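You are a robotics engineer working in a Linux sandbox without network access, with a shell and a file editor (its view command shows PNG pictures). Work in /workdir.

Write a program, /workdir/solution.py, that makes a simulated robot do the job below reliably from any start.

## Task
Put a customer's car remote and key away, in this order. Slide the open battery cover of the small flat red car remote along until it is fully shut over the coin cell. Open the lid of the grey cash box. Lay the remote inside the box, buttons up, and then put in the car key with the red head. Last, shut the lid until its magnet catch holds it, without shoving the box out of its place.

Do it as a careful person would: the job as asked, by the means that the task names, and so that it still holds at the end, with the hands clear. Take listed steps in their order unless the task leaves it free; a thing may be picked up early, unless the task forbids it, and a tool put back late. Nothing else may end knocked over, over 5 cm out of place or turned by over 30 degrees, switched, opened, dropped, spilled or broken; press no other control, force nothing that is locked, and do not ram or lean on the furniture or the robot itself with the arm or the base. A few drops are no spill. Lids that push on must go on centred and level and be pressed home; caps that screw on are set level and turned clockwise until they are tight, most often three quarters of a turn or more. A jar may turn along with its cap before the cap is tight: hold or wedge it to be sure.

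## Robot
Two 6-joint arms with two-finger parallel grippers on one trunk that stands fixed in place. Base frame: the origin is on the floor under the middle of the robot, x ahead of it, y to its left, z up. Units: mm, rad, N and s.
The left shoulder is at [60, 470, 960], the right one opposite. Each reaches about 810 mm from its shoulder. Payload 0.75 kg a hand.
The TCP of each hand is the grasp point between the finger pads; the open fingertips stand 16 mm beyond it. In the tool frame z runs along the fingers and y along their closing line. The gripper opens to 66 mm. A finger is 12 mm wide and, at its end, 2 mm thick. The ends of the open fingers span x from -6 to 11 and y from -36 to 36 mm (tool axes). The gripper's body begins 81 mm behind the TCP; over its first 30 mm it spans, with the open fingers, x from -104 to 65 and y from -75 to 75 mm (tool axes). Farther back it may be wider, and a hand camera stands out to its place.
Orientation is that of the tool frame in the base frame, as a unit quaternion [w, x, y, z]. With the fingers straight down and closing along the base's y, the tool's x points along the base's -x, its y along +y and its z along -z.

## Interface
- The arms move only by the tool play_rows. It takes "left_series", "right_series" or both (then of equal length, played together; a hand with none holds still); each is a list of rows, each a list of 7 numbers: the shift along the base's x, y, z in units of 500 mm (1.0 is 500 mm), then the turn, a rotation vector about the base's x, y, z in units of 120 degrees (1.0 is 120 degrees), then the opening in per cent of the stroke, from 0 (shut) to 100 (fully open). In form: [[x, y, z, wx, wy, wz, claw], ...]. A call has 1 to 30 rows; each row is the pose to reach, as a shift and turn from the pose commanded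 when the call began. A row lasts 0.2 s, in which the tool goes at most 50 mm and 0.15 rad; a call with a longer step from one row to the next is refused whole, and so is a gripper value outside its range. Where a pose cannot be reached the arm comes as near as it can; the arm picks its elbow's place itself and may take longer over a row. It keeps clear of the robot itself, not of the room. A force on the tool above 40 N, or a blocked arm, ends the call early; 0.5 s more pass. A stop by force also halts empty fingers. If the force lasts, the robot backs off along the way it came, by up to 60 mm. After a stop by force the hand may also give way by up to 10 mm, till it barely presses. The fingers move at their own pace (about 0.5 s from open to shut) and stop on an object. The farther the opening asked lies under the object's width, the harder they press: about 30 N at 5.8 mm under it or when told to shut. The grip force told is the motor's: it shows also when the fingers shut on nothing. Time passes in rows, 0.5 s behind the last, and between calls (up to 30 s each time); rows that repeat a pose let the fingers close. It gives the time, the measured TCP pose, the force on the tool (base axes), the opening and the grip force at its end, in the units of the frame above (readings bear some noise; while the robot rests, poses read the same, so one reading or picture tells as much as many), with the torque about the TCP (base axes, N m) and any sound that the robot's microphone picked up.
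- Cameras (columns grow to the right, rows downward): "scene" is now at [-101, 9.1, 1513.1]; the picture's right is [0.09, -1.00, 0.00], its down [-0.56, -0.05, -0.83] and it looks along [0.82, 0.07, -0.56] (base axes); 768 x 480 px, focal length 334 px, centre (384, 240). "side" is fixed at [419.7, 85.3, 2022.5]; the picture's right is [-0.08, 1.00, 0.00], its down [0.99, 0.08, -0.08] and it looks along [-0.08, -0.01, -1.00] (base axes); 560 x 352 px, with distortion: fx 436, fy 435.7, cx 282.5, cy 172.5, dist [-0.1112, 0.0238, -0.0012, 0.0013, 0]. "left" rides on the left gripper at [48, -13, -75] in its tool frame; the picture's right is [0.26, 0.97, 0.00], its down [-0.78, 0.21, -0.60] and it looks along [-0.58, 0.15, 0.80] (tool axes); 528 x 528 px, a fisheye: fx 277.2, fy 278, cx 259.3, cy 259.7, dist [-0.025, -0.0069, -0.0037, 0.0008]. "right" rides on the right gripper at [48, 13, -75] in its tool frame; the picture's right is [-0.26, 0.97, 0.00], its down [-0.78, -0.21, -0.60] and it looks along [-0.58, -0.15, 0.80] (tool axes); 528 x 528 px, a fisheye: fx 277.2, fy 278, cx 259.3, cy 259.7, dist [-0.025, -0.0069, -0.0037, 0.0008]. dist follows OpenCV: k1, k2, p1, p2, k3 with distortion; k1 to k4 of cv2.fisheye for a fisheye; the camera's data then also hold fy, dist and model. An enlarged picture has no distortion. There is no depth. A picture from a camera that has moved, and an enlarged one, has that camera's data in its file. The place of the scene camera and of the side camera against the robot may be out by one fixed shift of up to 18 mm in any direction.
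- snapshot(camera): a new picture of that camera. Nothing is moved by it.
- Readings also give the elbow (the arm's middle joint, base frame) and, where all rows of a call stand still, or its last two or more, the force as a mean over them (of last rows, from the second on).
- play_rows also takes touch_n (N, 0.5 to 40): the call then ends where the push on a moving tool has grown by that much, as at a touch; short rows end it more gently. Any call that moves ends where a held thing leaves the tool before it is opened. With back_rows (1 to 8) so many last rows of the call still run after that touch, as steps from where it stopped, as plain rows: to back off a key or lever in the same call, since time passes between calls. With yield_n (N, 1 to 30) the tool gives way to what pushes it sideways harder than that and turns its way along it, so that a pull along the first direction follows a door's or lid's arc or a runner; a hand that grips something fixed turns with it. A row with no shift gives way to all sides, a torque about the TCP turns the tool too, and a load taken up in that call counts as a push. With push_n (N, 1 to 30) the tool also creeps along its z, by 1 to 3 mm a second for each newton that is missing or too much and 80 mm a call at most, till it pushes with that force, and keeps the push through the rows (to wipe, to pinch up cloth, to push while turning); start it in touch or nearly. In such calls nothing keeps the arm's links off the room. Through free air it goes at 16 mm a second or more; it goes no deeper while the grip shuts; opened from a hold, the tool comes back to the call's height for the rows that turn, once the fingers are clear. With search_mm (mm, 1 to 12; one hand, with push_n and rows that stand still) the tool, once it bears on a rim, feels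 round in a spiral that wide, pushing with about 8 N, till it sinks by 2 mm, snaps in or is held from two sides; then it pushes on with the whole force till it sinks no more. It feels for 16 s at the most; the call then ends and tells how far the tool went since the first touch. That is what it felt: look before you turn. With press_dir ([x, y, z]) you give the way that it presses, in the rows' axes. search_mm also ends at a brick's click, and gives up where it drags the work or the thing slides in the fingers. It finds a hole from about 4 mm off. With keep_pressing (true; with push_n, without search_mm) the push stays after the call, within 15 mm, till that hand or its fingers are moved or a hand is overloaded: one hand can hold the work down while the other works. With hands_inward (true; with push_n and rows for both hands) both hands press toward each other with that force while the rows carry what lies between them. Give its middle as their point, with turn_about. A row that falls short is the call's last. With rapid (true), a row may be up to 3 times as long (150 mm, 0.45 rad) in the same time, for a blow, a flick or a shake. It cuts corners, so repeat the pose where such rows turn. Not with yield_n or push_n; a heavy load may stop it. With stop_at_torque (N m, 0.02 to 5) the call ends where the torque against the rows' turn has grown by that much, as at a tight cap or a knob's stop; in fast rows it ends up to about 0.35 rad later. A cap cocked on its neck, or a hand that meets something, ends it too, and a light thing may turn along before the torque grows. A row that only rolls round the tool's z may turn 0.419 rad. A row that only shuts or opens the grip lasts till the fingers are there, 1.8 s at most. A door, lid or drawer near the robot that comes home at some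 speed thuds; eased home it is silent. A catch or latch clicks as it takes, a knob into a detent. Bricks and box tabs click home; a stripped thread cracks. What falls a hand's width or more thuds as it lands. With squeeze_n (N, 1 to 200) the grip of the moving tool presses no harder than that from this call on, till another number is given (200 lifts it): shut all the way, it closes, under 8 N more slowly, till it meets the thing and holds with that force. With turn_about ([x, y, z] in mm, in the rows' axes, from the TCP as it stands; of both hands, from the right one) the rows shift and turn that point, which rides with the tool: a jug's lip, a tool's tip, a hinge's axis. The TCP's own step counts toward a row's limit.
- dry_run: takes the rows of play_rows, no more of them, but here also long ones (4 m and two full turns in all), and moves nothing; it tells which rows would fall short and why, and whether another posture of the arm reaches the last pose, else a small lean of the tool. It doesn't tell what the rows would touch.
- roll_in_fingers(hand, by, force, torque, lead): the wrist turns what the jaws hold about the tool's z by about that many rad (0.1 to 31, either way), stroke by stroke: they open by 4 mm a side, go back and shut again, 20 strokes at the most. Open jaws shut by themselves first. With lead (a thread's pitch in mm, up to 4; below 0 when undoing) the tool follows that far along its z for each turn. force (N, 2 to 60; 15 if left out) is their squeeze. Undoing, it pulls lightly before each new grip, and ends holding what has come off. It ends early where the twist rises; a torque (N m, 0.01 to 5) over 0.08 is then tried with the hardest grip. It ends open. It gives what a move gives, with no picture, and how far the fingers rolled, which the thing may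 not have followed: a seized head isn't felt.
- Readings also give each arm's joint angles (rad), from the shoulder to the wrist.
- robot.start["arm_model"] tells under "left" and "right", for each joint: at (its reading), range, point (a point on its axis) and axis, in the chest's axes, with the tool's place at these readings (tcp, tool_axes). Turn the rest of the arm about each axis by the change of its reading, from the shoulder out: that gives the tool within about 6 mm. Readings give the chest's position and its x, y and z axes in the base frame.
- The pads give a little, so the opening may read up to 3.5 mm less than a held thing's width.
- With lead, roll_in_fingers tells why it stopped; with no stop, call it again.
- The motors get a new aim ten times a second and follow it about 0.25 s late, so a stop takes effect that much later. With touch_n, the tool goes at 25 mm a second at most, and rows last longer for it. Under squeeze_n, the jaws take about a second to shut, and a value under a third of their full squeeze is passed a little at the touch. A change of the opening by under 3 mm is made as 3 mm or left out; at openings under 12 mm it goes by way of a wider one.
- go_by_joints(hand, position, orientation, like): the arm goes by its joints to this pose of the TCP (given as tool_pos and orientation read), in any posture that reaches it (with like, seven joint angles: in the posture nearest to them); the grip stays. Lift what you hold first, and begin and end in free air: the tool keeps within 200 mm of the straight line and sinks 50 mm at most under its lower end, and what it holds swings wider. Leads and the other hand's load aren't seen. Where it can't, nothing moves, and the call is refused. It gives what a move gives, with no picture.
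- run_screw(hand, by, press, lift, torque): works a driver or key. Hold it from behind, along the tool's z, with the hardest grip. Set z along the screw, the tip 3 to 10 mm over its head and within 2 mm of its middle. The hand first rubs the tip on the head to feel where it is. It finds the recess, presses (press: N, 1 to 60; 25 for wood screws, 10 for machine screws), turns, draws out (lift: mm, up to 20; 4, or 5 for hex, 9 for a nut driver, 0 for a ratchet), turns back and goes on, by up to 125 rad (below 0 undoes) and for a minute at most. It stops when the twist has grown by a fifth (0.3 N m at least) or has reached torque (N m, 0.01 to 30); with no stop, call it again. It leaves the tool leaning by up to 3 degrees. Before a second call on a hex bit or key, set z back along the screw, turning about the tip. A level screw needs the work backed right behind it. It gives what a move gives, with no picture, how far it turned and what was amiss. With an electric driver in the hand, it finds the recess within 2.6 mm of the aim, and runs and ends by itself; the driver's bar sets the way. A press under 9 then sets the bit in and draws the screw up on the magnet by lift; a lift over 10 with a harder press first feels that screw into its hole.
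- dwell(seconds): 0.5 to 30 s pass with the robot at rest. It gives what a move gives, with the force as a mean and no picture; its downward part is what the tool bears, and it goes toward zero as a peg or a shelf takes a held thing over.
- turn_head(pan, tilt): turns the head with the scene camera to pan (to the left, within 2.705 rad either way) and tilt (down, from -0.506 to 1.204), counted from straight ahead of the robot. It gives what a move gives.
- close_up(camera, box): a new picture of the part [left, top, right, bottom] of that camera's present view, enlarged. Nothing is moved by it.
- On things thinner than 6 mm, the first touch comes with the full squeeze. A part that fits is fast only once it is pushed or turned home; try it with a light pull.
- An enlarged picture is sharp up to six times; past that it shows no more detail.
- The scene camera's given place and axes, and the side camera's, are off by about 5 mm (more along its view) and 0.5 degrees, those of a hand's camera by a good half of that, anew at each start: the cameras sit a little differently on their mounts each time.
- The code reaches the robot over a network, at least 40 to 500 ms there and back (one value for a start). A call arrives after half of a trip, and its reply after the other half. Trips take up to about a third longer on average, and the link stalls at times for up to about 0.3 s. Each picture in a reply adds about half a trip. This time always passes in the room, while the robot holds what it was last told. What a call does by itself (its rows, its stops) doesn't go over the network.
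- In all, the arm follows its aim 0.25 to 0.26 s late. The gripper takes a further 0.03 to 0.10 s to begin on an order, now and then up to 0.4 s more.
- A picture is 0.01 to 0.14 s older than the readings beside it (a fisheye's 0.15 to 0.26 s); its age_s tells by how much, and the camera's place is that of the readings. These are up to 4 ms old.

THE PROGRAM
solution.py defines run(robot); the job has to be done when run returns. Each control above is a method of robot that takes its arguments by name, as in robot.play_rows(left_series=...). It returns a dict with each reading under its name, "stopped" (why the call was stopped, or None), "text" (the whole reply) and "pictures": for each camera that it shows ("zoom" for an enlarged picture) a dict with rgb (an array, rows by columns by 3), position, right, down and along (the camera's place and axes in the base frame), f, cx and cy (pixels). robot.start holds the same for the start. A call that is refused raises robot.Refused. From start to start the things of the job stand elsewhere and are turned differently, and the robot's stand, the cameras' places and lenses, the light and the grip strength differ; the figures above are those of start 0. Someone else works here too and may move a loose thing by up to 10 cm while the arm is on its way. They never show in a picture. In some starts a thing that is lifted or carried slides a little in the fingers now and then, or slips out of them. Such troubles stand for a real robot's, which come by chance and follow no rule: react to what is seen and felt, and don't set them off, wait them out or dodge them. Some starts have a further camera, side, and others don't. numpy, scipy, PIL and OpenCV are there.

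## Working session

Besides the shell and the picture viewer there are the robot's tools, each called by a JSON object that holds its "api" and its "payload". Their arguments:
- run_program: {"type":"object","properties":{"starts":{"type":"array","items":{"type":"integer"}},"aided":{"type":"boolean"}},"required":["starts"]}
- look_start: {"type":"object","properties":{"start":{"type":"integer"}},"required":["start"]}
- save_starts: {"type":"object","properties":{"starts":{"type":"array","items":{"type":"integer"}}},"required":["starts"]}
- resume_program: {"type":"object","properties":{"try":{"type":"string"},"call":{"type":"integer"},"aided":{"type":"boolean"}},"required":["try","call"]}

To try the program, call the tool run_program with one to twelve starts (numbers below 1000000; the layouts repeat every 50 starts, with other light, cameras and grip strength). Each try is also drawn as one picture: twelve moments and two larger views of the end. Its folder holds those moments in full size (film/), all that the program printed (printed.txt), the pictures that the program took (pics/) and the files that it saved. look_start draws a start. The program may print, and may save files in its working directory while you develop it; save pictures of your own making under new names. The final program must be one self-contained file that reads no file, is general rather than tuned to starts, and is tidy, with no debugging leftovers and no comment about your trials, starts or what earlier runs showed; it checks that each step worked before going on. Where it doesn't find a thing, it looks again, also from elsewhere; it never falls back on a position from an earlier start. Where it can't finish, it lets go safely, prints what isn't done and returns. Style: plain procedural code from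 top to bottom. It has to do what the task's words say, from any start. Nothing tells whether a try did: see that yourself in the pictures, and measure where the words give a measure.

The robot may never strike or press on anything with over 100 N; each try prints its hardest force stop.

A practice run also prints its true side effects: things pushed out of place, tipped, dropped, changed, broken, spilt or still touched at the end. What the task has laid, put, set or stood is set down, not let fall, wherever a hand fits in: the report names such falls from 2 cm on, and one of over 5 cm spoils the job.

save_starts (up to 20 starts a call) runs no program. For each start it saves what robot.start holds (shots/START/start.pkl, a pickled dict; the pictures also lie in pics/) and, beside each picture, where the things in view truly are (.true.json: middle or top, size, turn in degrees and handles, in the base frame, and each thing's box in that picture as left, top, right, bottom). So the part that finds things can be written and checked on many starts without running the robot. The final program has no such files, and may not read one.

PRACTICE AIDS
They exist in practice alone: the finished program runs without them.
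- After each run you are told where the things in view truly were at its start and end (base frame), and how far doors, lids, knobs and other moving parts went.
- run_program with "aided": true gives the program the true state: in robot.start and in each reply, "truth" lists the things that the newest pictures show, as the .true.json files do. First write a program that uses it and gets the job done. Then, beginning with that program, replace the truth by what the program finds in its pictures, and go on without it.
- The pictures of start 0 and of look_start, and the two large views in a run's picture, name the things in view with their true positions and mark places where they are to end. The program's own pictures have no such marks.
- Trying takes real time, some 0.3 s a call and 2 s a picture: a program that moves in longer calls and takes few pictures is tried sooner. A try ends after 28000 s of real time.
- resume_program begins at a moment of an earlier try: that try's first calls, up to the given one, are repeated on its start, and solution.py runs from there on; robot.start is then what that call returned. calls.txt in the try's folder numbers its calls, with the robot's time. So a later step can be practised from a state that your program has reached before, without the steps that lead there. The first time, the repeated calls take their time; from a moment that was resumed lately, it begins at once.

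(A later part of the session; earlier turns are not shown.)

```bash
cd /workdir; ls; wc -l src/*; cat runs/041_start34/log.txt | head -120
```

```text
__pycache__
dev
mk.sh
mkdev.sh
pics
runs
shots
solution.py
src
start0
tab.py
v
  125 src/a_head.py
  275 src/b_arm.py
  343 src/c_see.py
  124 src/d_find.py
  227 src/e_1move.py
   48 src/e_2cover.py
  226 src/e_3lid.py
   35 src/e_4stow.py
   63 src/e_5job.py
 1466 total
    5  travel r e [-2.1 -3.2  8.6] q [0.0, -0.14, 1.39, 0.0, 1.89, 0.0]
    5 survey#0 {'b': [459, 1, 3]} lid 0 | lid -0.0 piv [452.0, 73.0, 934.0] cov 24.0 rem [420.0, -249.0, 886.0] key [426.0, 224.0, 883.0]
   10  travel l e [ 1.7 -2.4 -1.7] q [-0.87, 0.46, 0.99, -0.0, 1.18, 0.0]
   10 sight#1 box ok q0.98 lid0 d [ -9.4 -14.5   8.9] tilt [ 1.7 -4.4  0. ] tip [-45.   77.1 189.4]
   16  travel l e [-5.5  0.7  6.9] q [0.0, -0.14, 1.39, 0.0, 1.89, 0.0]
   20  travel r e [ -4.7   5.3 -10.5] q [0.86, 0.43, 1.03, 0.01, 1.18, -0.01]
   20 sight#2 box ok q0.90 lid0 d [  4.2 -18.6  -0.6] tilt [0.7 4.  0. ] tip [-63.1 -45.3 190.1]
   26  travel r e [-4.4 -1.5  6.5] q [0.0, -0.14, 1.39, 0.0, 1.89, 0.0]
   26 survey#3 {'b': [456, -16, 3], 'r': [430, -256, 127], 'k': [407, 224, -4]} lid 0 | lid -0.0 piv [452.0, 73.0, 934.0] cov 24.0 rem [420.0, -249.0, 886.0] key [426.0, 224.0, 883.0]
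   26 plan 2.2 left hold [-129.3  -34.8   -2.6] [ 4.8 -3.  -8.2] tab -23.0 [ 4.9  8.5 -2.1] way [ -1.   1. 140.] [-30.   5.   0.   0.]
   26 plan 2.2 left hold [-129.3  -34.8   -2.6] [ 4.8 -3.  -8.2] tab -23.0 [ 4.9  8.5 -2.1] way [ -1.   1. 140.] [-30.   5.   0.   0.]
   41  travel l e [ -1.8  -3.2 -10.1] q [-1.25, 0.7, 0.92, 0.45, 1.1, 1.84]
   41 sight#4 box ok q1.00 lid0 d [ -1.9 -14.7  17.1] tilt [ 0.7 -4.2  0. ] tip [-126.4  -33.2  105.3]
   43  move l at [-141.9  -34.9   80.5] w0.0 g20 F[  8 -25   1] e [ -0.6  -0.1 -11.9]
   44  move l at [-139.2  -34.    68.6] w0.0 g20 F[  6 -22   0] e [ 0.1  0.8 -0.8]
   44 sight#5 box ok q1.00 lid0 d [ -5.7 -18.3  17.7] tilt [ 0.5 -4.5  0. ] tip [-135.2  -31.5   68. ]
   47  move l at [-126.   -35.5   62.4] w0.0 g20 F[-10  19  -1] e [ 2.3 -0.7 -2. ]
   50  move l at [-124.1  -37.4   49.9] w0.0 g21 F[  0 -13  16] e [ 1.2 -2.6  7.4]
   52  move l at [-123.2  -36.5   49.7] w0.0 g20 F[-14  15  22] e [-1.1  0.9 -0.1]
   52 hold_box l True lid -0.0
   61  travel r e [-11.5   3.  -12.3] q [0.49, 0.27, 2.01, 2.14, 0.74, 2.28]
   61 sight#7 box ok q0.82 lid0 d [12.6  0.   1.1] tilt [4.5 5.5 0. ] tip [ -52.8 -115.7  116. ]
   65  move r at [ -28.2 -104.4   74. ] w59.9 g0 F[-10  -5   5] e [-1.9  2.1 -1.4]
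   65 sight#8 box ok q0.82 lid0 d [14.4  2.6  0.6] tilt [5.1 5.2 0. ] tip [ -29.6 -107.    74.4]
   69  move r at [-19.  -78.9  69.9] w59.9 g0 F[-11 -12   5] e [-3.4  0.2 -3.4]
   71  move r at [-18.5 -79.   83.9] w60.8 g2 F[  0  -2 -14] e [-2.9  0.1 -5.4]
   72  move r at [-18.7 -78.1  86.9] w61.0 g3 F[  1  -2 -17] e [ -3.1   0.5 -10.2]
   73  move r at [-18.6 -76.2 100. ] w60.5 g1 F[  0  -2 -13] e [-3.   1.8 -3. ]
   75  move r at [-20.4 -70.  126.3] w60.5 g2 F[  0  -2 -13] e [-4.8  3.6  0.2]
   75 break_catch r True lid 15.0
   77  stay l at [-117.3  -34.3   49.8] w0.0 g20 F[ 0 -1  0]
   79  move l at [-141.9  -34.1   78.8] w0.0 g20 F[ 1  0 -9] e [ 0.5  0.1 -1. ]
   84  travel l e [-3.4 -2.2 -6.2] q [-1.5, 0.65, 1.49, 1.87, 1.2, -0.85]
   84 sight#10 box ok q0.83 lid17 d [-15.4 -24.6   9.6] tilt [ 4.2 -2.9  0. ] tip [-159.6    2.8  152.4]
   88  move l at [-151.8  -31.4  112.2] w65.9 g0 F[-2 17  4] e [-1.1 -1.1 -0.1]
   88 sight#11 box ok q0.94 lid17 d [-17.8 -18.6   8.2] tilt [ 3.9 -3.9  0. ] tip [-150.   -36.4  113.6]
   88 ajar 17 lid 17.0
   93  move l at [-93.3 -57.4 120.5] w65.9 g0 F[-4 19  3] e [-0.5 -2.6 -1.5]
   95  move l at [-94.4 -43.6 144.8] w65.9 g0 F[  4 -24  -8] e [-1.4  1.2  4.5]
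   97  move r at [ -50.  -108.5  142. ] w59.9 g0 F[12  8 -5] e [-5.1  2.2 -2.2]
  105  move l at [-94.4 135.9 191.4] w45.1 g0 F[  1 -16  -3] e [0.5 2.4 2.7]
  106  move l at [-95.7 137.6 187.8] w65.6 g0 F[  2 -17  -4] e [-0.7  0.4  2.5]
  109  move l at [-176.1  137.   187. ] w65.6 g0 F[ 3 14  1] e [-1.1 -0.2  1.7]
  110  move r at [ -54.7 -107.1  201.8] w59.9 g0 F[ 1 -1 -9] e [-3.5  2.2 -0.8]
  119  travel l e [-0.  -1.6  4.9] q [0.0, -0.14, 1.39, 0.0, 1.89, 0.0]
  128  travel r e [-4.9  4.6  4.1] q [0.0, -0.14, 1.39, 0.0, 1.89, 0.0]
  128 survey#13 {'b': [471, -6, 3]} lid 105 | lid 105.0 piv [460.0, 82.0, 935.0] cov 24.0 rem [420.0, -249.0, 886.0] key [426.0, 224.0, 883.0]
  128 == opening the box True
  128 survey#14 {'b': [471, -6, 3]} lid 105 | lid 105.0 piv [460.0, 82.0, 935.0] cov 24.0 rem [420.0, -249.0, 886.0] key [426.0, 224.0, 883.0]
  137  travel l e [-1.8 -1.1 -4.4] q [-1.52, 0.29, 1.71, 1.57, 1.57, 0.88]
  137 sight#15 box ok q0.72 lid105 d [-33.2 -25.8  17.8] tilt [ 2.3 -1.6  0. ] tip [-154.2  149.1  233.1]
  141  move l at [-175.8  139.1  188.7] w65.6 g0 F[ 2 -2  6] e [-0.8  1.9  3.4]
  141 sight#16 box ok q0.57 lid105 d [-38.  -30.3  11.9] tilt [ 2.1 -1.8  0. ] tip [-171.5  143.2  194.6]
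  146  move l at [-94.4 134.4 186.3] w65.6 g0 F[-6 13  1] e [ 0.6 -2.9  0.9]
  155  move l at [-90.6 -35.5 111.1] w63.7 g1 F[-2 20  0] e [  2.    4.1 -11. ]
  157  move l at [-90.4 -45.3  97.4] w65.1 g0 F[-5 23  8] e [2.  3.2 2.8]
  159  move l at [-90.7 -43.1 105.7] w65.9 g0 F[-1  4 -8] e [-0.2  2.2  0.4]
  164  move l at [-171.5  -38.2   94.4] w65.9 g0 F[  3 -17  -3] e [ 4.2  4.9 -5.4]
  177  travel l e [-4.4  4.4 -4.1] q [0.0, -0.14, 1.39, 0.0, 1.89, 0.0]
  177 survey#17 {'b': [413, -18, -7]} lid 105 | lid 105.0 piv [418.0, 69.0, 935.0] cov 24.0 rem [420.0, -249.0, 886.0] key [426.0, 224.0, 883.0]
  177 == shutting the box False
  177 survey#18 {'b': [413, -18, -7]} lid 105 | lid 105.0 piv [418.0, 69.0, 935.0] cov 24.0 rem [420.0, -249.0, 886.0] key [426.0, 224.0, 883.0]
  186  travel l e [-2.3 -3.9 -0.5] q [-1.63, 0.38, 1.51, 1.4, 1.8, 0.98]
  186 sight#19 box ok q0.77 lid105 d [-32.6 -24.7  14.1] tilt [ 1.3 -2.2  0. ] tip [-169.1  129.1  245.9]
  190  move l at [-185.3  118.2  191.3] w65.9 g0 F[ 1 -3  5] e [1.  0.5 0.7]
  190 sight#20 box ok q0.77 lid105 d [-34.9 -28.8  12.4] tilt [ 1.  -1.5  0. ] tip [-185.1  120.8  193.1]
  195  move l at [-107.3  147.2  188.6] w65.9 g0 F[ 0 -6  4] e [-1.   1.4  5.6]
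  204  move l at [-92.4 -37.5 115.4] w65.9 g1 F[-4 20  1] e [ 1.9  1.7 -8.3]
  206  move l at [-92.  -47.6  98.7] w64.5 g0 F[-5 21  6] e [1.5 0.7 3.1]
  208  move l at [-91.6 -46.7 103.5] w65.9 g0 F[  0   1 -12] e [ 0.4  0.9 -3.2]
  214  move l at [-173.3  -43.5   93.5] w65.9 g1 F[  5 -20 -11] e [ 3.3  3.1 -4. ]
  227  travel l e [-1.9  2.4 -0.5] q [0.0, -0.14, 1.39, 0.0, 1.89, 0.0]
  232  travel l e [ 0.6 -0.4 -1.6] q [-0.79, 0.36, 0.78, 0.21, 1.79, -0.72]
  236  travel l e [-5.4 -0.   7.6] q [0.0, -0.14, 1.39, 0.0, 1.89, 0.0]
  240  travel r e [-7.7 11.3 -9.3] q [0.8, 0.34, 0.79, -0.21, 1.81, 0.73]
  245  travel r e [-5.7  1.7  2.9] q [0.0, -0.14, 1.39, 0.0, 1.89, 0.0]
```

```bash
cd /workdir; cat src/a_head.py src/b_arm.py
```

```text
"""Shut the remote's battery cover, lay remote and key in the cash box, shut the box.

Units are mm, rad and N. The pose of a hand is that of the point midway between its
fingertips. The pose of a thing is the middle of its underside and its axes.
"""
import itertools
import re
from types import SimpleNamespace

import cv2
import numpy as np
from scipy.ndimage import gaussian_filter, gaussian_filter1d, map_coordinates
from scipy.optimize import least_squares
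from scipy.spatial.transform import Rotation

EX, EY, UP = np.eye(3)
DEG = np.pi / 180
NO_FORCE, NO_LOAD = np.zeros(3), np.zeros((0, 4))
HANDS = ("left", "right")
OTHER = {"left": "right", "right": "left"}

# The arms. Joint angles are: swing, upper arm from upright, elbow, forearm roll, wrist, tool roll.
SHOULDER = {"left": np.array([60.0, 470, 960]), "right": np.array([60.0, -470, 960])}
UPPER_ARM, FOREARM, WRIST_TO_TCP = 305.9, 300.0, 200.0
JOINT_LOW = np.array([-2.9, -1.2, 0.3, -2.9, 0.25, -2.97])
JOINT_HIGH = np.array([2.9, 1.39, 2.75, 2.9, 2.12, 2.97])
STIFFNESS = np.array([150.0, 150, 270, 40, 40, 20]) * 1000
HOME = np.array([0.0, -0.14, 1.39, 0.0, 1.89, 0.0])
STROKE = 66.0

# A finger and the rest of the hand as balls (x, y, z, radius) in tool axes, from the fingertip.
FINGER_BALLS = np.array([
    (3.5, 1, -1.5, 1.5), (-3.5, 1, -1.5, 1.5), (4, 4, -15, 4.5), (-6, 4, -15, 4.5), (4, 8, -30, 8), (-8, 8, -30, 8),
    (10, 11, -50, 11), (-11, 11, -50, 11), (16, 13, -70, 12), (-16, 13, -70, 12), (11, 13, -88, 12), (-11, 13, -88, 12)])
HAND_BALLS = np.array(
    [(x, y, -109, 14) for x in (-12, 10) for y in (-62, -37, -12, 12, 37, 62)]
    + [(x, y, z, r) for x, z, r in ((54, -100, 13), (33, -104, 7), (-82, -150, 15), (-103, -139, 15)) for y in (-12, 12)]
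    + [(-52, 0, -148, 16), (-3, 0, -145, 32), (-3, 0, -185, 32), (0, 0, -216, 35)], float)
FOREARM_BALLS = np.array([(50, 40), (100, 40), (150, 28), (200, 28), (250, 30), (300, 40)], float)

# The bench and the things. The box's y points to its hinge, the remote's to its coin cell,
# the key's x along its blade from the middle of its head.
BENCH, BENCH_FRONT = 880.0, 275.0
BOX_X, BOX_Y, RIM, LID_TOP, FLOOR = 125.0, 84.0, 53.5, 80.0, 4.0
HINGE = np.array([0.0, 86.5, 54.0])
LID_STOP = 105 * DEG
BOX_WEIGHT = 15.0
TAB_X, TAB_Z = 35.0, 56.0
LOCK, LOCK_RADIUS = np.array([0.0, -86, 31.5]), 10.8
HEIGHT = {"remote": 13.0, "key": 7.0}
WIDTH = {"remote": 40.0, "key": 26.0, "box": 9.0}
BLOCK = {"remote": ((0, -5, 9), (20, 45, 9)), "key": ((20, 0, 3.5), (39, 13, 3.5))}

# How the lid is worked: the press on the rim, the angle at which the hands take over from each other,
# and how far the fingers reach in past its side edge.
HOLD_FORCE, AJAR, CAGE_DEPTH = 16.0, 14 * DEG, 30.0

# The height at which things are carried, and what a detour has to save in the costs of the plans.
CARRY, DETOUR = 78.0, 6.0

S = SimpleNamespace()


class Stuck(Exception):
    """A step that can't be finished."""


# ---------------------------------------------------------------- geometry

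def vec(*values):
    return np.array(values, float)


def norm(v):
    return np.linalg.norm(v, axis=-1)


def unit(v):
    return v / (norm(v)[..., None] + 1e-12)


def turn(rotvec):
    return Rotation.from_rotvec(rotvec).as_matrix()


def rotvec_of(axes):
    return Rotation.from_matrix(axes).as_rotvec()


def about(axis, angle):
    """Rotation matrices about the x, y or z axis (0, 1 or 2), for any shape of angle."""
    i, j = (axis + 1) % 3, (axis + 2) % 3
    m = np.zeros(np.shape(angle) + (3, 3))
    m[..., axis, axis] = 1
    m[..., i, i] = m[..., j, j] = np.cos(angle)
    m[..., j, i] = np.sin(angle)
    m[..., i, j] = -np.sin(angle)
    return m


def apply(axes, v):
    return (axes @ np.asarray(v, float)[..., None])[..., 0]


def tool_axes(along, closing):
    """Tool axes with the fingers along one direction, closing as near as can be along another."""
    z = unit(along)
    y = unit(closing - z * np.sum(z * closing, -1, keepdims=True))
    return np.stack(np.broadcast_arrays(np.cross(y, z), y, z), -1)


def yaw_of(axes):
    return np.arctan2(axes[1, 0] - axes[0, 1], axes[0, 0] + axes[1, 1])


def on_lid(points, angle):
    """Where points of the shut lid lie in the box's frame with the lid opened by angle."""
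    return HINGE + apply(about(0, -np.asarray(angle)), np.asarray(points, float) - HINGE)


def combinations(*choices):
    """One array for each of the choices, which together run through all combinations."""
    return np.array(list(itertools.product(*choices)), float).T


# ---------------------------------------------------------------- moving the arms

def joints_for(hand, tip, axes):
    """Joint angles for fingertip poses; where one is out of reach the elbow comes out straight."""
    wrist = tip - apply(axes, S.tip[hand] + WRIST_TO_TCP * UP) - SHOULDER[hand]
    swing = np.arctan2(wrist[..., 1], wrist[..., 0])
    lean = np.arctan2(norm(wrist[..., :2]), wrist[..., 2])
    d = np.clip(norm(wrist), 10, UPPER_ARM + FOREARM - 0.05)
    upper = lean - np.arccos((UPPER_ARM ** 2 + d * d - FOREARM ** 2) / (2 * UPPER_ARM * d))
    lower = lean + np.arccos((FOREARM ** 2 + d * d - UPPER_ARM ** 2) / (2 * FOREARM * d))
    m = about(1, -lower) @ about(2, -swing) @ axes
    return np.stack([swing, upper, lower - upper, np.arctan2(m[..., 1, 2], m[..., 0, 2]),
                     np.arccos(np.clip(m[..., 2, 2], -1, 1)), np.arctan2(m[..., 2, 1], -m[..., 2, 0])], -1)


def links(hand, q):
    """Elbow, wrist and tool axes at these joint angles."""
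    base = about(2, q[..., 0])
    lower = base @ about(1, q[..., 1] + q[..., 2])
    elbow = SHOULDER[hand] + UPPER_ARM * (base @ about(1, q[..., 1]))[..., 2]
    return elbow, elbow + FOREARM * lower[..., 2], lower @ about(2, q[..., 3]) @ about(1, q[..., 4]) @ about(2, q[..., 5])


def pose_at(hand, q):
    _, wrist, axes = links(hand, q)
    return wrist + apply(axes, S.tip[hand] + WRIST_TO_TCP * UP), axes


def read_pose(hand):
    w, x, y, z = S.reply[hand + "_orientation"]
    axes = Rotation.from_quat([x, y, z, w]).as_matrix()
    return vec(*S.reply[hand + "_tool_pos"]) + axes @ S.tip[hand], axes


def read_tip(hand):
    return read_pose(hand)[0]


def read_joints(hand):
    return joints_for(hand, *read_pose(hand))


def read_width(hand):
    return S.reply[hand + "_width"]


def between(start, goals, step, turn_step):
    """Poses (tip, axes, opening) through the goals, no farther apart than the steps."""
    poses = []
    for goal in goals:
        (p, axes, width), (p2, axes2, width2) = start, goal
        w = rotvec_of(axes2 @ axes.T)
        n = int(max(norm(p2 - p) / step, norm(w) / turn_step)) + 1
        poses += [(p + (p2 - p) * k, turn(w * k) @ axes, width + (width2 - width) * k) for k in np.arange(1, n + 1) / n]
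        start = goal
    return poses


def play(hand, joints, widths, hold):
    """Commands these joint angles and openings, one a row. False if the robot stopped early."""
    tips, axes = pose_at(hand, joints)
    poses = between(S.command[hand], zip(tips - axes @ S.tip[hand], axes, widths), 48, 0.145)
    poses += poses[-1:] * hold
    while poses:
        p0, axes0, _ = begun = S.command[hand]
        count = 1
        while count < min(30, len(poses)) and norm(rotvec_of(poses[count][1] @ axes0.T)) < 2:
            count += 1
        part, poses = poses[:count], poses[count:]
        rows = [np.r_[(p - p0) / 500, rotvec_of(a @ axes0.T) / (120 * DEG), np.clip(100 * w / STROKE, 0, 100)].tolist()
                for p, a, w in part]
        S.reply = S.robot.play_rows(**{hand + "_series": rows})
        S.heard += " " + str(S.reply.get("heard"))
        S.command[hand] = part[-1]
        short = re.search(r"out of reach.*?row (\d+).*?short by ([\d.]+) mm", S.reply["text"])
        if S.reply["stopped"] and "commanded pose" in S.reply["stopped"]:
            tip, axes = read_pose(hand)
            S.command[hand] = (tip - axes @ S.tip[hand], axes, part[-1][2])
            S.force[hand] = NO_FORCE
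            return False
        if short:
            last, (p, axes, width) = ([begun] + part)[int(short[1]) - 1:int(short[1]) + 1]
            S.command[hand] = (p - float(short[2]) * unit(p - last[0]), axes, width)
            return False
    return True


def give(hand, q, force):
    """How far the soft joints must be commanded past q for the fingertips to push with force."""
    moved = pose_at(hand, q[..., None, :] + 1e-4 * np.eye(6))[0] - pose_at(hand, q)[0][..., None, :]
    return apply(moved / 1e-4, force) / STIFFNESS


def learn_lag(hand, before, command, direction, moving):
    """Updates each joint's sag and friction from where it came to rest (a Kalman step)."""
    lag, spread = S.lag[hand]
    now = read_joints(hand)
    travelled = np.abs(now - before)
    for j in range(6):
        spread[j] += np.diag([(0.01 * travelled[[1, 2, 4, j]].sum()) ** 2 + 1e-7, 1e-7])
        if moving[j] and direction[j] * (now[j] - before[j]) > 0.006:
            h = vec(1, -direction[j])
            gain = spread[j] @ h / (h @ spread[j] @ h + 2e-6)
            lag[j] += gain * np.clip(now[j] - command[j] - h @ lag[j], -0.015, 0.015)
            spread[j] -= np.outer(gain, h @ spread[j])


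def follow(hand, joints, widths, force=None, hold=1):
    """Runs through joint angles, commanding past them for sag, friction and the force wanted.

    Without a force the move is taken to be through free air, and the lag is learnt from it.
    """
    lag = S.lag[hand][0]
    before = read_joints(hand)
    joints = np.unwrap(np.vstack([before, joints]), axis=0)[1:]
    change = joints - np.vstack([before, before, before, joints])[:len(joints)]
    direction = np.sign(change) * (np.abs(change) > 0.001)
    wanted = NO_FORCE if force is None else force
    share = np.minimum(np.arange(1, len(joints) + 1) / min(len(joints), 4), 1)[:, None]
    forces = S.force[hand] + (wanted - S.force[hand]) * share
    command = joints - lag[:, 0] + direction * lag[:, 1] + give(hand, joints, forces)
    command = np.clip(command, JOINT_LOW - (0, 0, 0.18, 0.1, 0.2, 0.06), JOINT_HIGH + (0, 0.02, 0.05, 0.1, 0.06, 0.06))
    S.force[hand] = wanted
    done = play(hand, command, widths, hold)
    if done and force is None:
        learn_lag(hand, before, command[-1], direction[-1], np.abs(change[-1]) > 0.006)
    return done


def in_frame(hand):
    """The pose of a hand in the frame of the thing that it works on."""
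    (place, frame), (tip, axes) = S.frame[hand], read_pose(hand)
    return (tip - place) @ frame, frame.T @ S.tilt[hand].T @ axes


def move(hand, goals, step, force=None, hold=1, turn_step=0.09):
    """Moves the fingertips in straight lines through goals (tip, axes, opening), step mm a row.

    Goals and force are given in the frame of the thing that the hand works on.
    """
    place, frame = S.frame[hand]
    start = (*read_pose(hand), S.command[hand][2])
    goals = [(place + frame @ tip, S.tilt[hand] @ frame @ axes, width) for tip, axes, width in goals]
    tips, axes, widths = map(np.array, zip(*between(start, goals, step, turn_step)))
    return follow(hand, joints_for(hand, tips, axes), widths, None if force is None else frame @ force, hold)


def stay(hand, width, rows, force=NO_FORCE):
    """Keeps the fingertips where they are, with the joints relaxed, while opening and force change."""
    widths = np.linspace(S.command[hand][2], width, rows + 1)[1:]
    return follow(hand, np.tile(read_joints(hand), (rows, 1)), widths, S.frame[hand][1] @ force, 2)


def shift(hand, by, step):
    """Moves the fingertips by a vector from where they are, out of whatever they touch."""
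    tip, axes = in_frame(hand)
    return move(hand, [(tip + by, axes, S.command[hand][2])], step, NO_FORCE)


# ---------------------------------------------------------------- keeping clear

def arm_balls(hand, q, width):
    """Middles and radii of the balls that make up an arm, and how far each lies behind the fingertips."""
    elbow, wrist, axes = links(hand, q)
    balls = np.vstack([FINGER_BALLS, FINGER_BALLS * [1, -1, 1, 1], HAND_BALLS, S.load[hand]])
    side = np.r_[np.repeat([0.5, -0.5], len(FINGER_BALLS)), np.zeros(len(balls) - 2 * len(FINGER_BALLS))]
    local = balls[:, :3] + np.asarray(width)[..., None, None] * side[:, None] * EY + S.tip[hand] + WRIST_TO_TCP * UP
    middles = wrist[..., None, :] + local @ np.swapaxes(axes, -1, -2)
    forearm = wrist[..., None, :] + FOREARM_BALLS[:, :1] * unit(elbow - wrist)[..., None, :]
    return (np.concatenate([middles, forearm], -2), np.r_[balls[:, 3], FOREARM_BALLS[:, 1]],
            np.r_[np.abs(balls[:, 2]), np.full(len(FOREARM_BALLS), 216.0)])


def blocks(lid=None, without=()):
    """What stands on the bench as blocks (middle, axes, half size), with the lid at this angle."""
    lid = S.lid if lid is None else lid
    found = [(vec(1000, 0, BENCH), np.eye(3), vec(290, 2000, 110))]
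    for name, (place, axes) in S.things.items():
        if name in without:
            continue
        if name != "box":
            found.append((place + axes @ BLOCK[name][0], axes, vec(*BLOCK[name][1])))
            continue
        for side in (1, -1):
            found.append((place + axes @ vec(side * (BOX_X - 4), 0, RIM / 2), axes, vec(4, BOX_Y, RIM / 2)))
            found.append((place + axes @ vec(0, side * (BOX_Y - 4), RIM / 2), axes, vec(BOX_X, 4, RIM / 2)))
        for middle, half in (((0, 0, 67), (BOX_X, BOX_Y, 13)), ((0, 0, 85), (54, 4, 5)), ((0, -87, 60), (TAB_X, 4, 4))):
            found.append((place + axes @ on_lid(middle, lid), axes @ about(0, -lid), vec(*half)))
    return found


def gap_to(points, obstacles):
    gap = np.full(points.shape[:-1], np.inf)
    for middle, axes, half in obstacles:
        beyond = np.abs((points - middle) @ axes) - half
        gap = np.minimum(gap, norm(np.maximum(beyond, 0)) + np.minimum(beyond.max(-1), 0))
    return gap


def clearance(hand, q, width, obstacles, other=None, touching=0.0):
    """The least gap round the arm, as a share of the gap that each of its parts should keep.

    The last touching mm of the fingers are left out; other is the other arm's joint angles.
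    """
    middles, radii, behind = arm_balls(hand, q, width)
    gap = gap_to(middles, obstacles) - radii
    if other is not None:
        theirs, their_radii, _ = arm_balls(OTHER[hand], other, STROKE / 2)
        apart = np.sum(middles ** 2, -1)[..., None] - 2 * middles @ theirs.T + np.sum(theirs ** 2, -1)
        gap = np.minimum(gap, (np.sqrt(np.maximum(apart, 0)) - their_radii).min(-1) - radii - 12)
    above = middles[..., 2] - radii - BENCH - np.where(behind > 80, 6, -3)
    return (np.minimum(gap, above) / (3 + 0.09 * behind))[..., behind > touching].min(-1)


def strain(q):
    """A cost for joint angles near their limits and for a stretched arm, very high past the limits."""
    inside = np.minimum(q - JOINT_LOW, JOINT_HIGH - q)
    cost = np.sum(np.maximum(0.3 - inside, 0) ** 2, -1) * 12 + np.maximum(1.1 - q[..., 2], 0) ** 2 * 8
    return cost + 100 * np.sum((inside < 0) * (1 - inside), -1)


def crowding(clear):
    """A cost for a small clearance, very high where the arm may well touch."""
    return np.maximum(1.6 - clear, 0) ** 2 * 2 + 100 * (clear < 0.3)


def joints_at(hand, name, tips, axes):
    """Joint angles for poses given in a thing's frame."""
    place, frame = S.things[name]
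    return joints_for(hand, place + tips @ frame.T, frame @ axes)


def path_cost(hand, q, width, obstacles, other=None, touching=0.0):
    """Cost of runs of joint angles; the last but one axis runs along each."""
    cost = strain(q).max(-1) + 100 * (np.abs(np.diff(q, axis=-2)).max((-1, -2)) > 1.2)
    worth = cost < cost.min() + 30
    width = np.broadcast_to(width, q.shape[:-1])
    cost[worth] += crowding(clearance(hand, q[worth], width[worth], obstacles, other, touching).min(-1))
    cost[~worth] += 100
    return cost


def varied(cost):
    """Costs with some chance added after a failed attempt, so that the next goes another way."""
    return cost + S.chance.random(np.shape(cost)) * min(S.attempt, 2)


def travel(hand, goal, width, obstacles=None):
    """Takes a hand through free air to these joint angles, bulging its way as far as is needed to keep clear."""
    start = read_joints(hand)
    swing, rise, draw, abrupt = combinations((0, -0.3, 0.3), (0, 0.1, 0.2, 0.35, 0.55, 0.8), (0, 0.3, 0.7), (2.5, 6))
    bulge = np.column_stack([swing, -rise - draw / 2, draw, 0 * draw, 0 * draw, 0 * draw])
    t = np.linspace(0, 1, 25)
    progress = np.clip(0.5 + (t - 0.5) * (1 + abrupt[:, None] / 20), 0, 1)
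    ways = start + progress[..., None] * (goal - start) + np.minimum(abrupt[:, None] * np.minimum(t, 1 - t), 1)[..., None] * bulge[:, None]
    clear = clearance(hand, ways, width, obstacles or blocks(), read_joints(OTHER[hand]))
    crowded = np.maximum(np.minimum(3, np.minimum(clear[:, :1] + 12 * t, clear[:, -1:] + 12 * (1 - t))) - clear, 0) ** 2
    inside = np.all((ways[..., :3] > JOINT_LOW[:3]) & (ways[..., :3] < JOINT_HIGH[:3]) | (bulge[:, None, :3] == 0), (1, 2))
    way = ways[np.argmin(crowded.max(1) + 2 * rise + np.abs(swing) + draw + 100 * ~inside)]
    rows = np.r_[0, np.cumsum(np.max(np.abs(np.diff(way, axis=0)) / vec(0.07, 0.07, 0.09, 0.13, 0.13, 0.14), 1) + 1e-6)]
    at = np.linspace(0, rows[-1], int(rows[-1] * (1.6 if len(S.load[hand]) else 1)) + 3)[1:]
    joints = np.column_stack([np.interp(at, rows, q) for q in way.T])
    return follow(hand, joints, np.linspace(S.command[hand][2], width, len(joints)), hold=2)


def go_home(hand):
    """Takes a hand out of the way, clear of the lid whether that is open or shut."""
    if np.abs(read_joints(hand) - HOME).max() > 0.1:
        travel(hand, HOME, STROKE, blocks() + blocks(0.0 if S.lid else None))


def approach(hand, name, tip, axes, width):
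    """Travels to a pose in a thing's frame, and makes that the thing which the hand works on."""
    S.frame[hand], S.tilt[hand] = S.things[name], np.eye(3)
    return travel(hand, joints_at(hand, name, tip, axes), width)
```

```bash
cd /workdir; cat src/e_1move.py src/e_2cover.py
```

```text
# ---------------------------------------------------------------- ways of handling a thing

def ways_at(point, axes, width, cost):
    """Ways of setting the fingertips on a point of a thing, one for each of the axes.

    The fingertips' lowest corner comes to the point; away is the direction in which the hand comes and goes.
    """
    return SimpleNamespace(tips=point + np.clip(axes[:, 2:, 0] * 40, -5, 5) * axes[..., 0], axes=axes, width=width,
                           away=UP - axes[..., 2] * (0.4, 0.4, 0), cost=cost)


def grips(name):
    """Ways to grip a thing across its width, or the box by the handle on its lid."""
    flip, lean = combinations((1, -1), np.arange(-45, 46, 7.5) * DEG)
    axes = tool_axes(-UP, flip[:, None] * (EX if name == "remote" else EY)) @ about(1, lean)
    return ways_at((1 + LID_TOP * (name == "box")) * UP, axes, WIDTH[name] + 16, lean ** 2)


def presses(name):
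    """Ways to press on a thing's top with shut fingers."""
    swing, lean, roll = combinations(np.arange(0, 360, 30) * DEG, vec(5, 25, 42) * DEG, np.arange(0, 360, 90) * DEG)
    axes = about(2, swing) @ about(1, lean) @ tool_axes(-UP, EY) @ about(2, roll)
    return ways_at(vec(0, -55, LID_TOP) if name == "box" else HEIGHT[name] * UP, axes, 0, lean ** 2)


def pinches():
    """Ways to pinch the battery cover along the remote, with the finger at the remote's end a little lower."""
    flip, lean = combinations((1, -1), np.arange(-40, 41, 10) * DEG)
    axes = about(1, lean) @ about(0, -7 * DEG) @ tool_axes(-UP, flip[:, None] * EY)
    return ways_at(vec(0, 22, 10), axes, 50, 3 * lean ** 2)


def way_costs(name, ways, places, turns, lid):
    """The cost of each hand, pose of a thing and way of handling it."""
    path = ways.tips[:, None] + vec(0, 40, CARRY)[:, None] * ways.away[:, None]
    tips = places[:, None, None] + apply(turns[:, None, None], path)
    axes = turns[:, None, None] @ ways.axes[:, None]
    obstacles = blocks(lid, without=(name,))
    return np.array([path_cost(hand, joints_for(hand, tips, axes), ways.width, obstacles, touching=20) + ways.cost
                     for hand in HANDS])


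def cheapest(ways, cost, places, turns):
    """The plan with the least of these costs by hand, pose and way."""
    side, pose, way = np.unravel_index(np.argmin(varied(cost)), cost.shape)
    return SimpleNamespace(cost=cost[side, pose, way], hand=HANDS[side], tip=ways.tips[way], axes=ways.axes[way],
                           away=ways.away[way], place=places[pose], turn=turns[pose])


def present_pose(name):
    return S.things[name][0][None], S.things[name][1][None]


def footprint(name, places, turns, wider=0):
    middle, half = BLOCK[name]
    spread = vec(*itertools.product(np.linspace(-1, 1, 5), np.linspace(-1, 1, 5), (0,)))
    return places[:, None] + apply(turns[:, None], middle + spread * (vec(*half) + wider))


def room_for(name, places, turns):
    return gap_to(footprint(name, places, turns), blocks(without=(name,))).min(1)


def bare(name, places, turns):
    """In which of these poses a thing would lie on bare bench, as the head's camera shows it."""
    points = footprint(name, places, turns, 14)
    warm = sample(S.view, S.view["warm"], points)
    bench = np.median(sample(S.view, S.view["warm"], vec(*itertools.product(range(330, 450, 20), range(-450, 450, 20), (BENCH,)))))
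    known = gap_to(points, blocks()[1:]) < 22
    return (np.mean((np.abs(warm - bench) > 0.12) & ~known, 1) < 0.1) & (points[..., 0].min(1) > BENCH_FRONT)


# ---------------------------------------------------------------- dragging and carrying

def press_on(name, plan, force):
    hand = plan.hand
    if not arrive(hand, name, plan.tip + 95 * plan.away, plan.axes, STROKE):
        return False
    move(hand, [(plan.tip + 30 * plan.away, plan.axes, 0)], 10, hold=2)
    sight(hand, name)
    move(hand, [(plan.tip + 8 * UP, plan.axes, 0)], 6)
    return move(hand, [(plan.tip - 2 * UP, plan.axes, 0)], 3, -force * UP)


def drag(name, plan):
    """Slides a thing over the bench under the shut fingertips."""
    hand, (place, axes) = plan.hand, S.things[name]
    by = (plan.place - place) @ axes
    if not press_on(name, plan, 5):
        return False
    move(hand, [(in_frame(hand)[0] + by, plan.axes, 0)], 3, 1.3 * unit(by) - 5 * UP)
    stay(hand, 0, 3)
    return shift(hand, 60 * plan.away, 10)


def holds(hand, name):
    return abs(read_width(hand) - WIDTH[name] + 1) < 5


def take_hold(name, plan):
    """Lowers the fingertips round a thing till they touch down, and grips it."""
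    hand, tip, axes, away = plan.hand, plan.tip, plan.axes, plan.away
    wide = min(WIDTH[name] + 22, STROKE)
    if not arrive(hand, name, tip + 95 * away, axes, STROKE):
        return False
    move(hand, [(tip + 35 * away, axes, wide)], 12)
    if sight(hand, name) is None and name != "box":
        return False
    move(hand, [(tip + 10 * UP, axes, wide)], 6)
    move(hand, [(tip - 3 * UP, axes, wide)], 3, -2 * UP)
    stay(hand, wide, 1, -1 * UP)
    stay(hand, max(WIDTH[name] - 10, 0), 6, -1 * UP)
    return holds(hand, name)


def move_box(place, axes):
    """Takes some of the shut box's weight by its handle, and slides it to a pose."""
    ways, (start, start_axes) = grips("box"), S.things["box"]
    cost = way_costs("box", ways, np.array([start, place]), np.array([start_axes, axes]), 0.0).sum(1, keepdims=True)
    plan = cheapest(ways, cost, place[None], axes[None])
    hand, by, turned = plan.hand, (place - start) @ start_axes, start_axes.T @ axes
    if take_hold("box", plan):
        tip, tool = in_frame(hand)
        goal = aim = by + turned @ tip
        for _ in range(3):
            move(hand, [(aim, turned @ tool, 0)], 3, 5 * UP + 2.5 * unit(goal - in_frame(hand)[0]), turn_step=0.03)
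            missed = (goal - in_frame(hand)[0]) * (1, 1, 0)
            if norm(missed) < 3:
                break
            aim = aim + 0.7 * missed
        stay(hand, 0, 2)
    let_go()
    survey(("box",))


def carry(name, plan):
    """Picks a thing up, carries it and sets it down by touch. True if it is then seen in its new place."""
    hand, tip, axes, away = plan.hand, plan.tip, plan.axes, plan.away
    if not take_hold(name, plan):
        return False
    tight = S.command[hand][2]
    offset = S.frame[hand][0] - S.things.pop(name)[0]
    points = footprint(name, np.zeros((1, 3)), np.eye(3)[None])[0, ::2]
    S.load[hand] = np.column_stack([(points - tip) @ axes, np.full(len(points), HEIGHT[name] / 2 + 4)])
    move(hand, [(tip + 15 * UP, axes, tight), (tip + CARRY * away, axes, tight)], 10, NO_FORCE)
    box_place, box_axes = S.things["box"]
    place, turned = (plan.place - box_place) @ box_axes, box_axes.T @ plan.turn
    tip, axes, away = place + turned @ tip, turned @ axes, turned @ away
    if not holds(hand, name) or not approach(hand, "box", tip + CARRY * away, axes, tight) or not holds(hand, name):
        return False
    if place[2] < 1 or sight(hand, "box", 40, S.lid) is None:
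        S.frame[hand] = (box_place + offset, box_axes)
    move(hand, [(tip + 65 * away, axes, tight), (tip + 14 * away, axes, tight)], 8, NO_FORCE)
    move(hand, [(tip - 5 * UP, axes, tight)], 3, -3 * UP)
    stay(hand, WIDTH[name] + 14, 5, -1 * UP)
    S.load[hand] = NO_LOAD
    shift(hand, 70 * away, 10)
    seen_place, seen_axes = S.frame[hand]
    S.frame[hand] = (seen_place + seen_axes @ place, seen_axes @ turned)
    if sight(hand, name, 25) is None:
        return False
    at = box_place + box_axes @ ((S.frame[hand][0] - seen_place) @ seen_axes)
    S.things[name] = (vec(*at[:2], plan.place[2]), box_axes @ seen_axes.T @ S.frame[hand][1])
    return True


def spare_poses(name):
    """Poses to which a thing may be carried on its way: along the bench's front, or on the shut lid."""
    x, y, yaw = combinations((340, 380), np.arange(-400, 401, 40), np.arange(0, 360, 30) * DEG)
    places, turns = np.column_stack([x, y, BENCH + 0 * x]), about(2, yaw)
    box_place, box_axes = S.things["box"]
    outside = np.any(np.abs((places - box_place) @ box_axes)[:, :2] > (BOX_X, BOX_Y), 1)
    free = outside & (room_for(name, places, turns) > 20) & bare(name, places, turns)
    if S.lid:
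        return places[free], turns[free]
    x, y, yaw = combinations((-45, 0, 45), (-42, 42), (0, np.pi))
    return (np.vstack([places[free], box_place + np.column_stack([x, y, LID_TOP + 0 * x]) @ box_axes.T]),
            np.vstack([turns[free], box_axes @ about(2, yaw + (name == "remote") * np.pi / 2)]))


def dragged_poses(name):
    """The thing's present pose, and those to which it could be dragged from there."""
    place, axes = S.things[name]
    way, far = combinations(np.arange(0, 360, 30) * DEG, (30, 55, 80))
    by, turns = far[:, None] * about(2, way)[..., 0], np.tile(axes, (len(way), 1, 1))
    least = min(room_for(name, *present_pose(name))[0], 10)
    free = np.all([(room_for(name, place + k * by, turns) > least - 1) & bare(name, place + k * by, turns) for k in (0.3, 0.6, 1)], 0)
    free &= place[2] < BENCH + 1
    return np.vstack([place, place + by[free]]), np.vstack([axes[None], turns[free]])


def plan_detour(name, onward):
    """The first move (drag or carry, and its plan) that brings a thing to a much better place, or None.

    Onward gives the cost of what is to be done with the thing for any of its poses.
    """
    if S.things[name][0][2] < BENCH + 1 and onward(*present_pose(name))[0] < 1.5 * DETOUR:
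        return None
    near = dragged_poses(name)
    places, turns = (np.vstack(pair) for pair in zip(near, spare_poses(name)))
    value = onward(places, turns) + 1000 * (places[:, 2] > BENCH + 1)
    stay_put = value[0]
    gripped = way_costs(name, grips(name), places, turns, S.lid)
    for _ in range(2):
        value = np.minimum(value, DETOUR + (gripped + (gripped + value[:, None]).min(1, keepdims=True)).min((0, 2)))
    value += 0.004 * norm(places - places[0])
    value[0] = np.inf
    pressed = way_costs(name, presses(name), *near, S.lid)
    moves = ((carry, cheapest(grips(name), gripped[:, :1] + gripped + value[:, None], places, turns)),
             (drag, cheapest(presses(name), pressed[:, :1] + pressed + value[:len(near[0]), None], *near)))
    action, plan = min(moves, key=lambda pair: pair[1].cost)
    return (action, plan) if plan.cost + DETOUR < stay_put else None


def put_within_reach(name, onward):
    """Moves a thing out of a place where it is cramped or too far from the hand that needs it."""
    for _ in range(5):
        detour = plan_detour(name, onward)
        if detour is None:
            return
        action, plan = detour
        done = action(name, plan)
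        if not done:
            let_go()
        survey(("box",) if done and action is carry else ("box", name))


# ---------------------------------------------------------------- the battery cover

def cover_gap(hand, picture):
    """How many mm the cover stands open, told by where its three ribs and its edges lie."""
    return S.cover_gap(hand, picture)


def shut_cover():
    """Slides the cover up to its detent with a fingertip, then pinches it home against the remote's end."""
    survey(("box", "remote", "key"))
    put_within_reach("remote", lambda *poses: way_costs("remote", pinches(), *poses, 0.0).min((0, 2)))
    plan = cheapest(pinches(), way_costs("remote", pinches(), *present_pose("remote"), 0.0), *present_pose("remote"))
    hand = plan.hand

    def pose(y, z, width):
        return plan.tip + vec(0, y - 22, z - 10) + max(z - 25, 0) * (plan.away - UP), plan.axes, width

    if not arrive(hand, "remote", *pose(10, 105, STROKE)):
        return False
    for _ in range(5):
        move(hand, [pose(15, 55, STROKE)], 12)
        picture = sight(hand, "remote", 25)
        if picture is None:
            return False
        gap = cover_gap(hand, picture)
        if gap < 1.5:
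            shift(hand, 40 * plan.away, 15)
            return True
        if gap > 8:
            move(hand, [pose(24 - gap, 30, 0)], 6, hold=3)
            if sight(hand, "remote") is None:
                return False
            move(hand, [pose(24 - gap, 20, 0)], 4)
            move(hand, [pose(24 - gap, 15, 0)], 2, -5 * UP)
            move(hand, [pose(23, 15, 0)], 3, -5 * UP)
        else:
            move(hand, [pose(22, 28, 50)], 6)
            if sight(hand, "remote") is None:
                return False
            move(hand, [pose(22, 17, 50)], 4)
            move(hand, [pose(22, 10, 50)], 2, -4 * UP)
            stay(hand, 50, 1, -5 * UP)
            stay(hand, 22, 8, -5 * UP)
            stay(hand, 46, 3)
        shift(hand, 25 * UP, 8)
    return False
```

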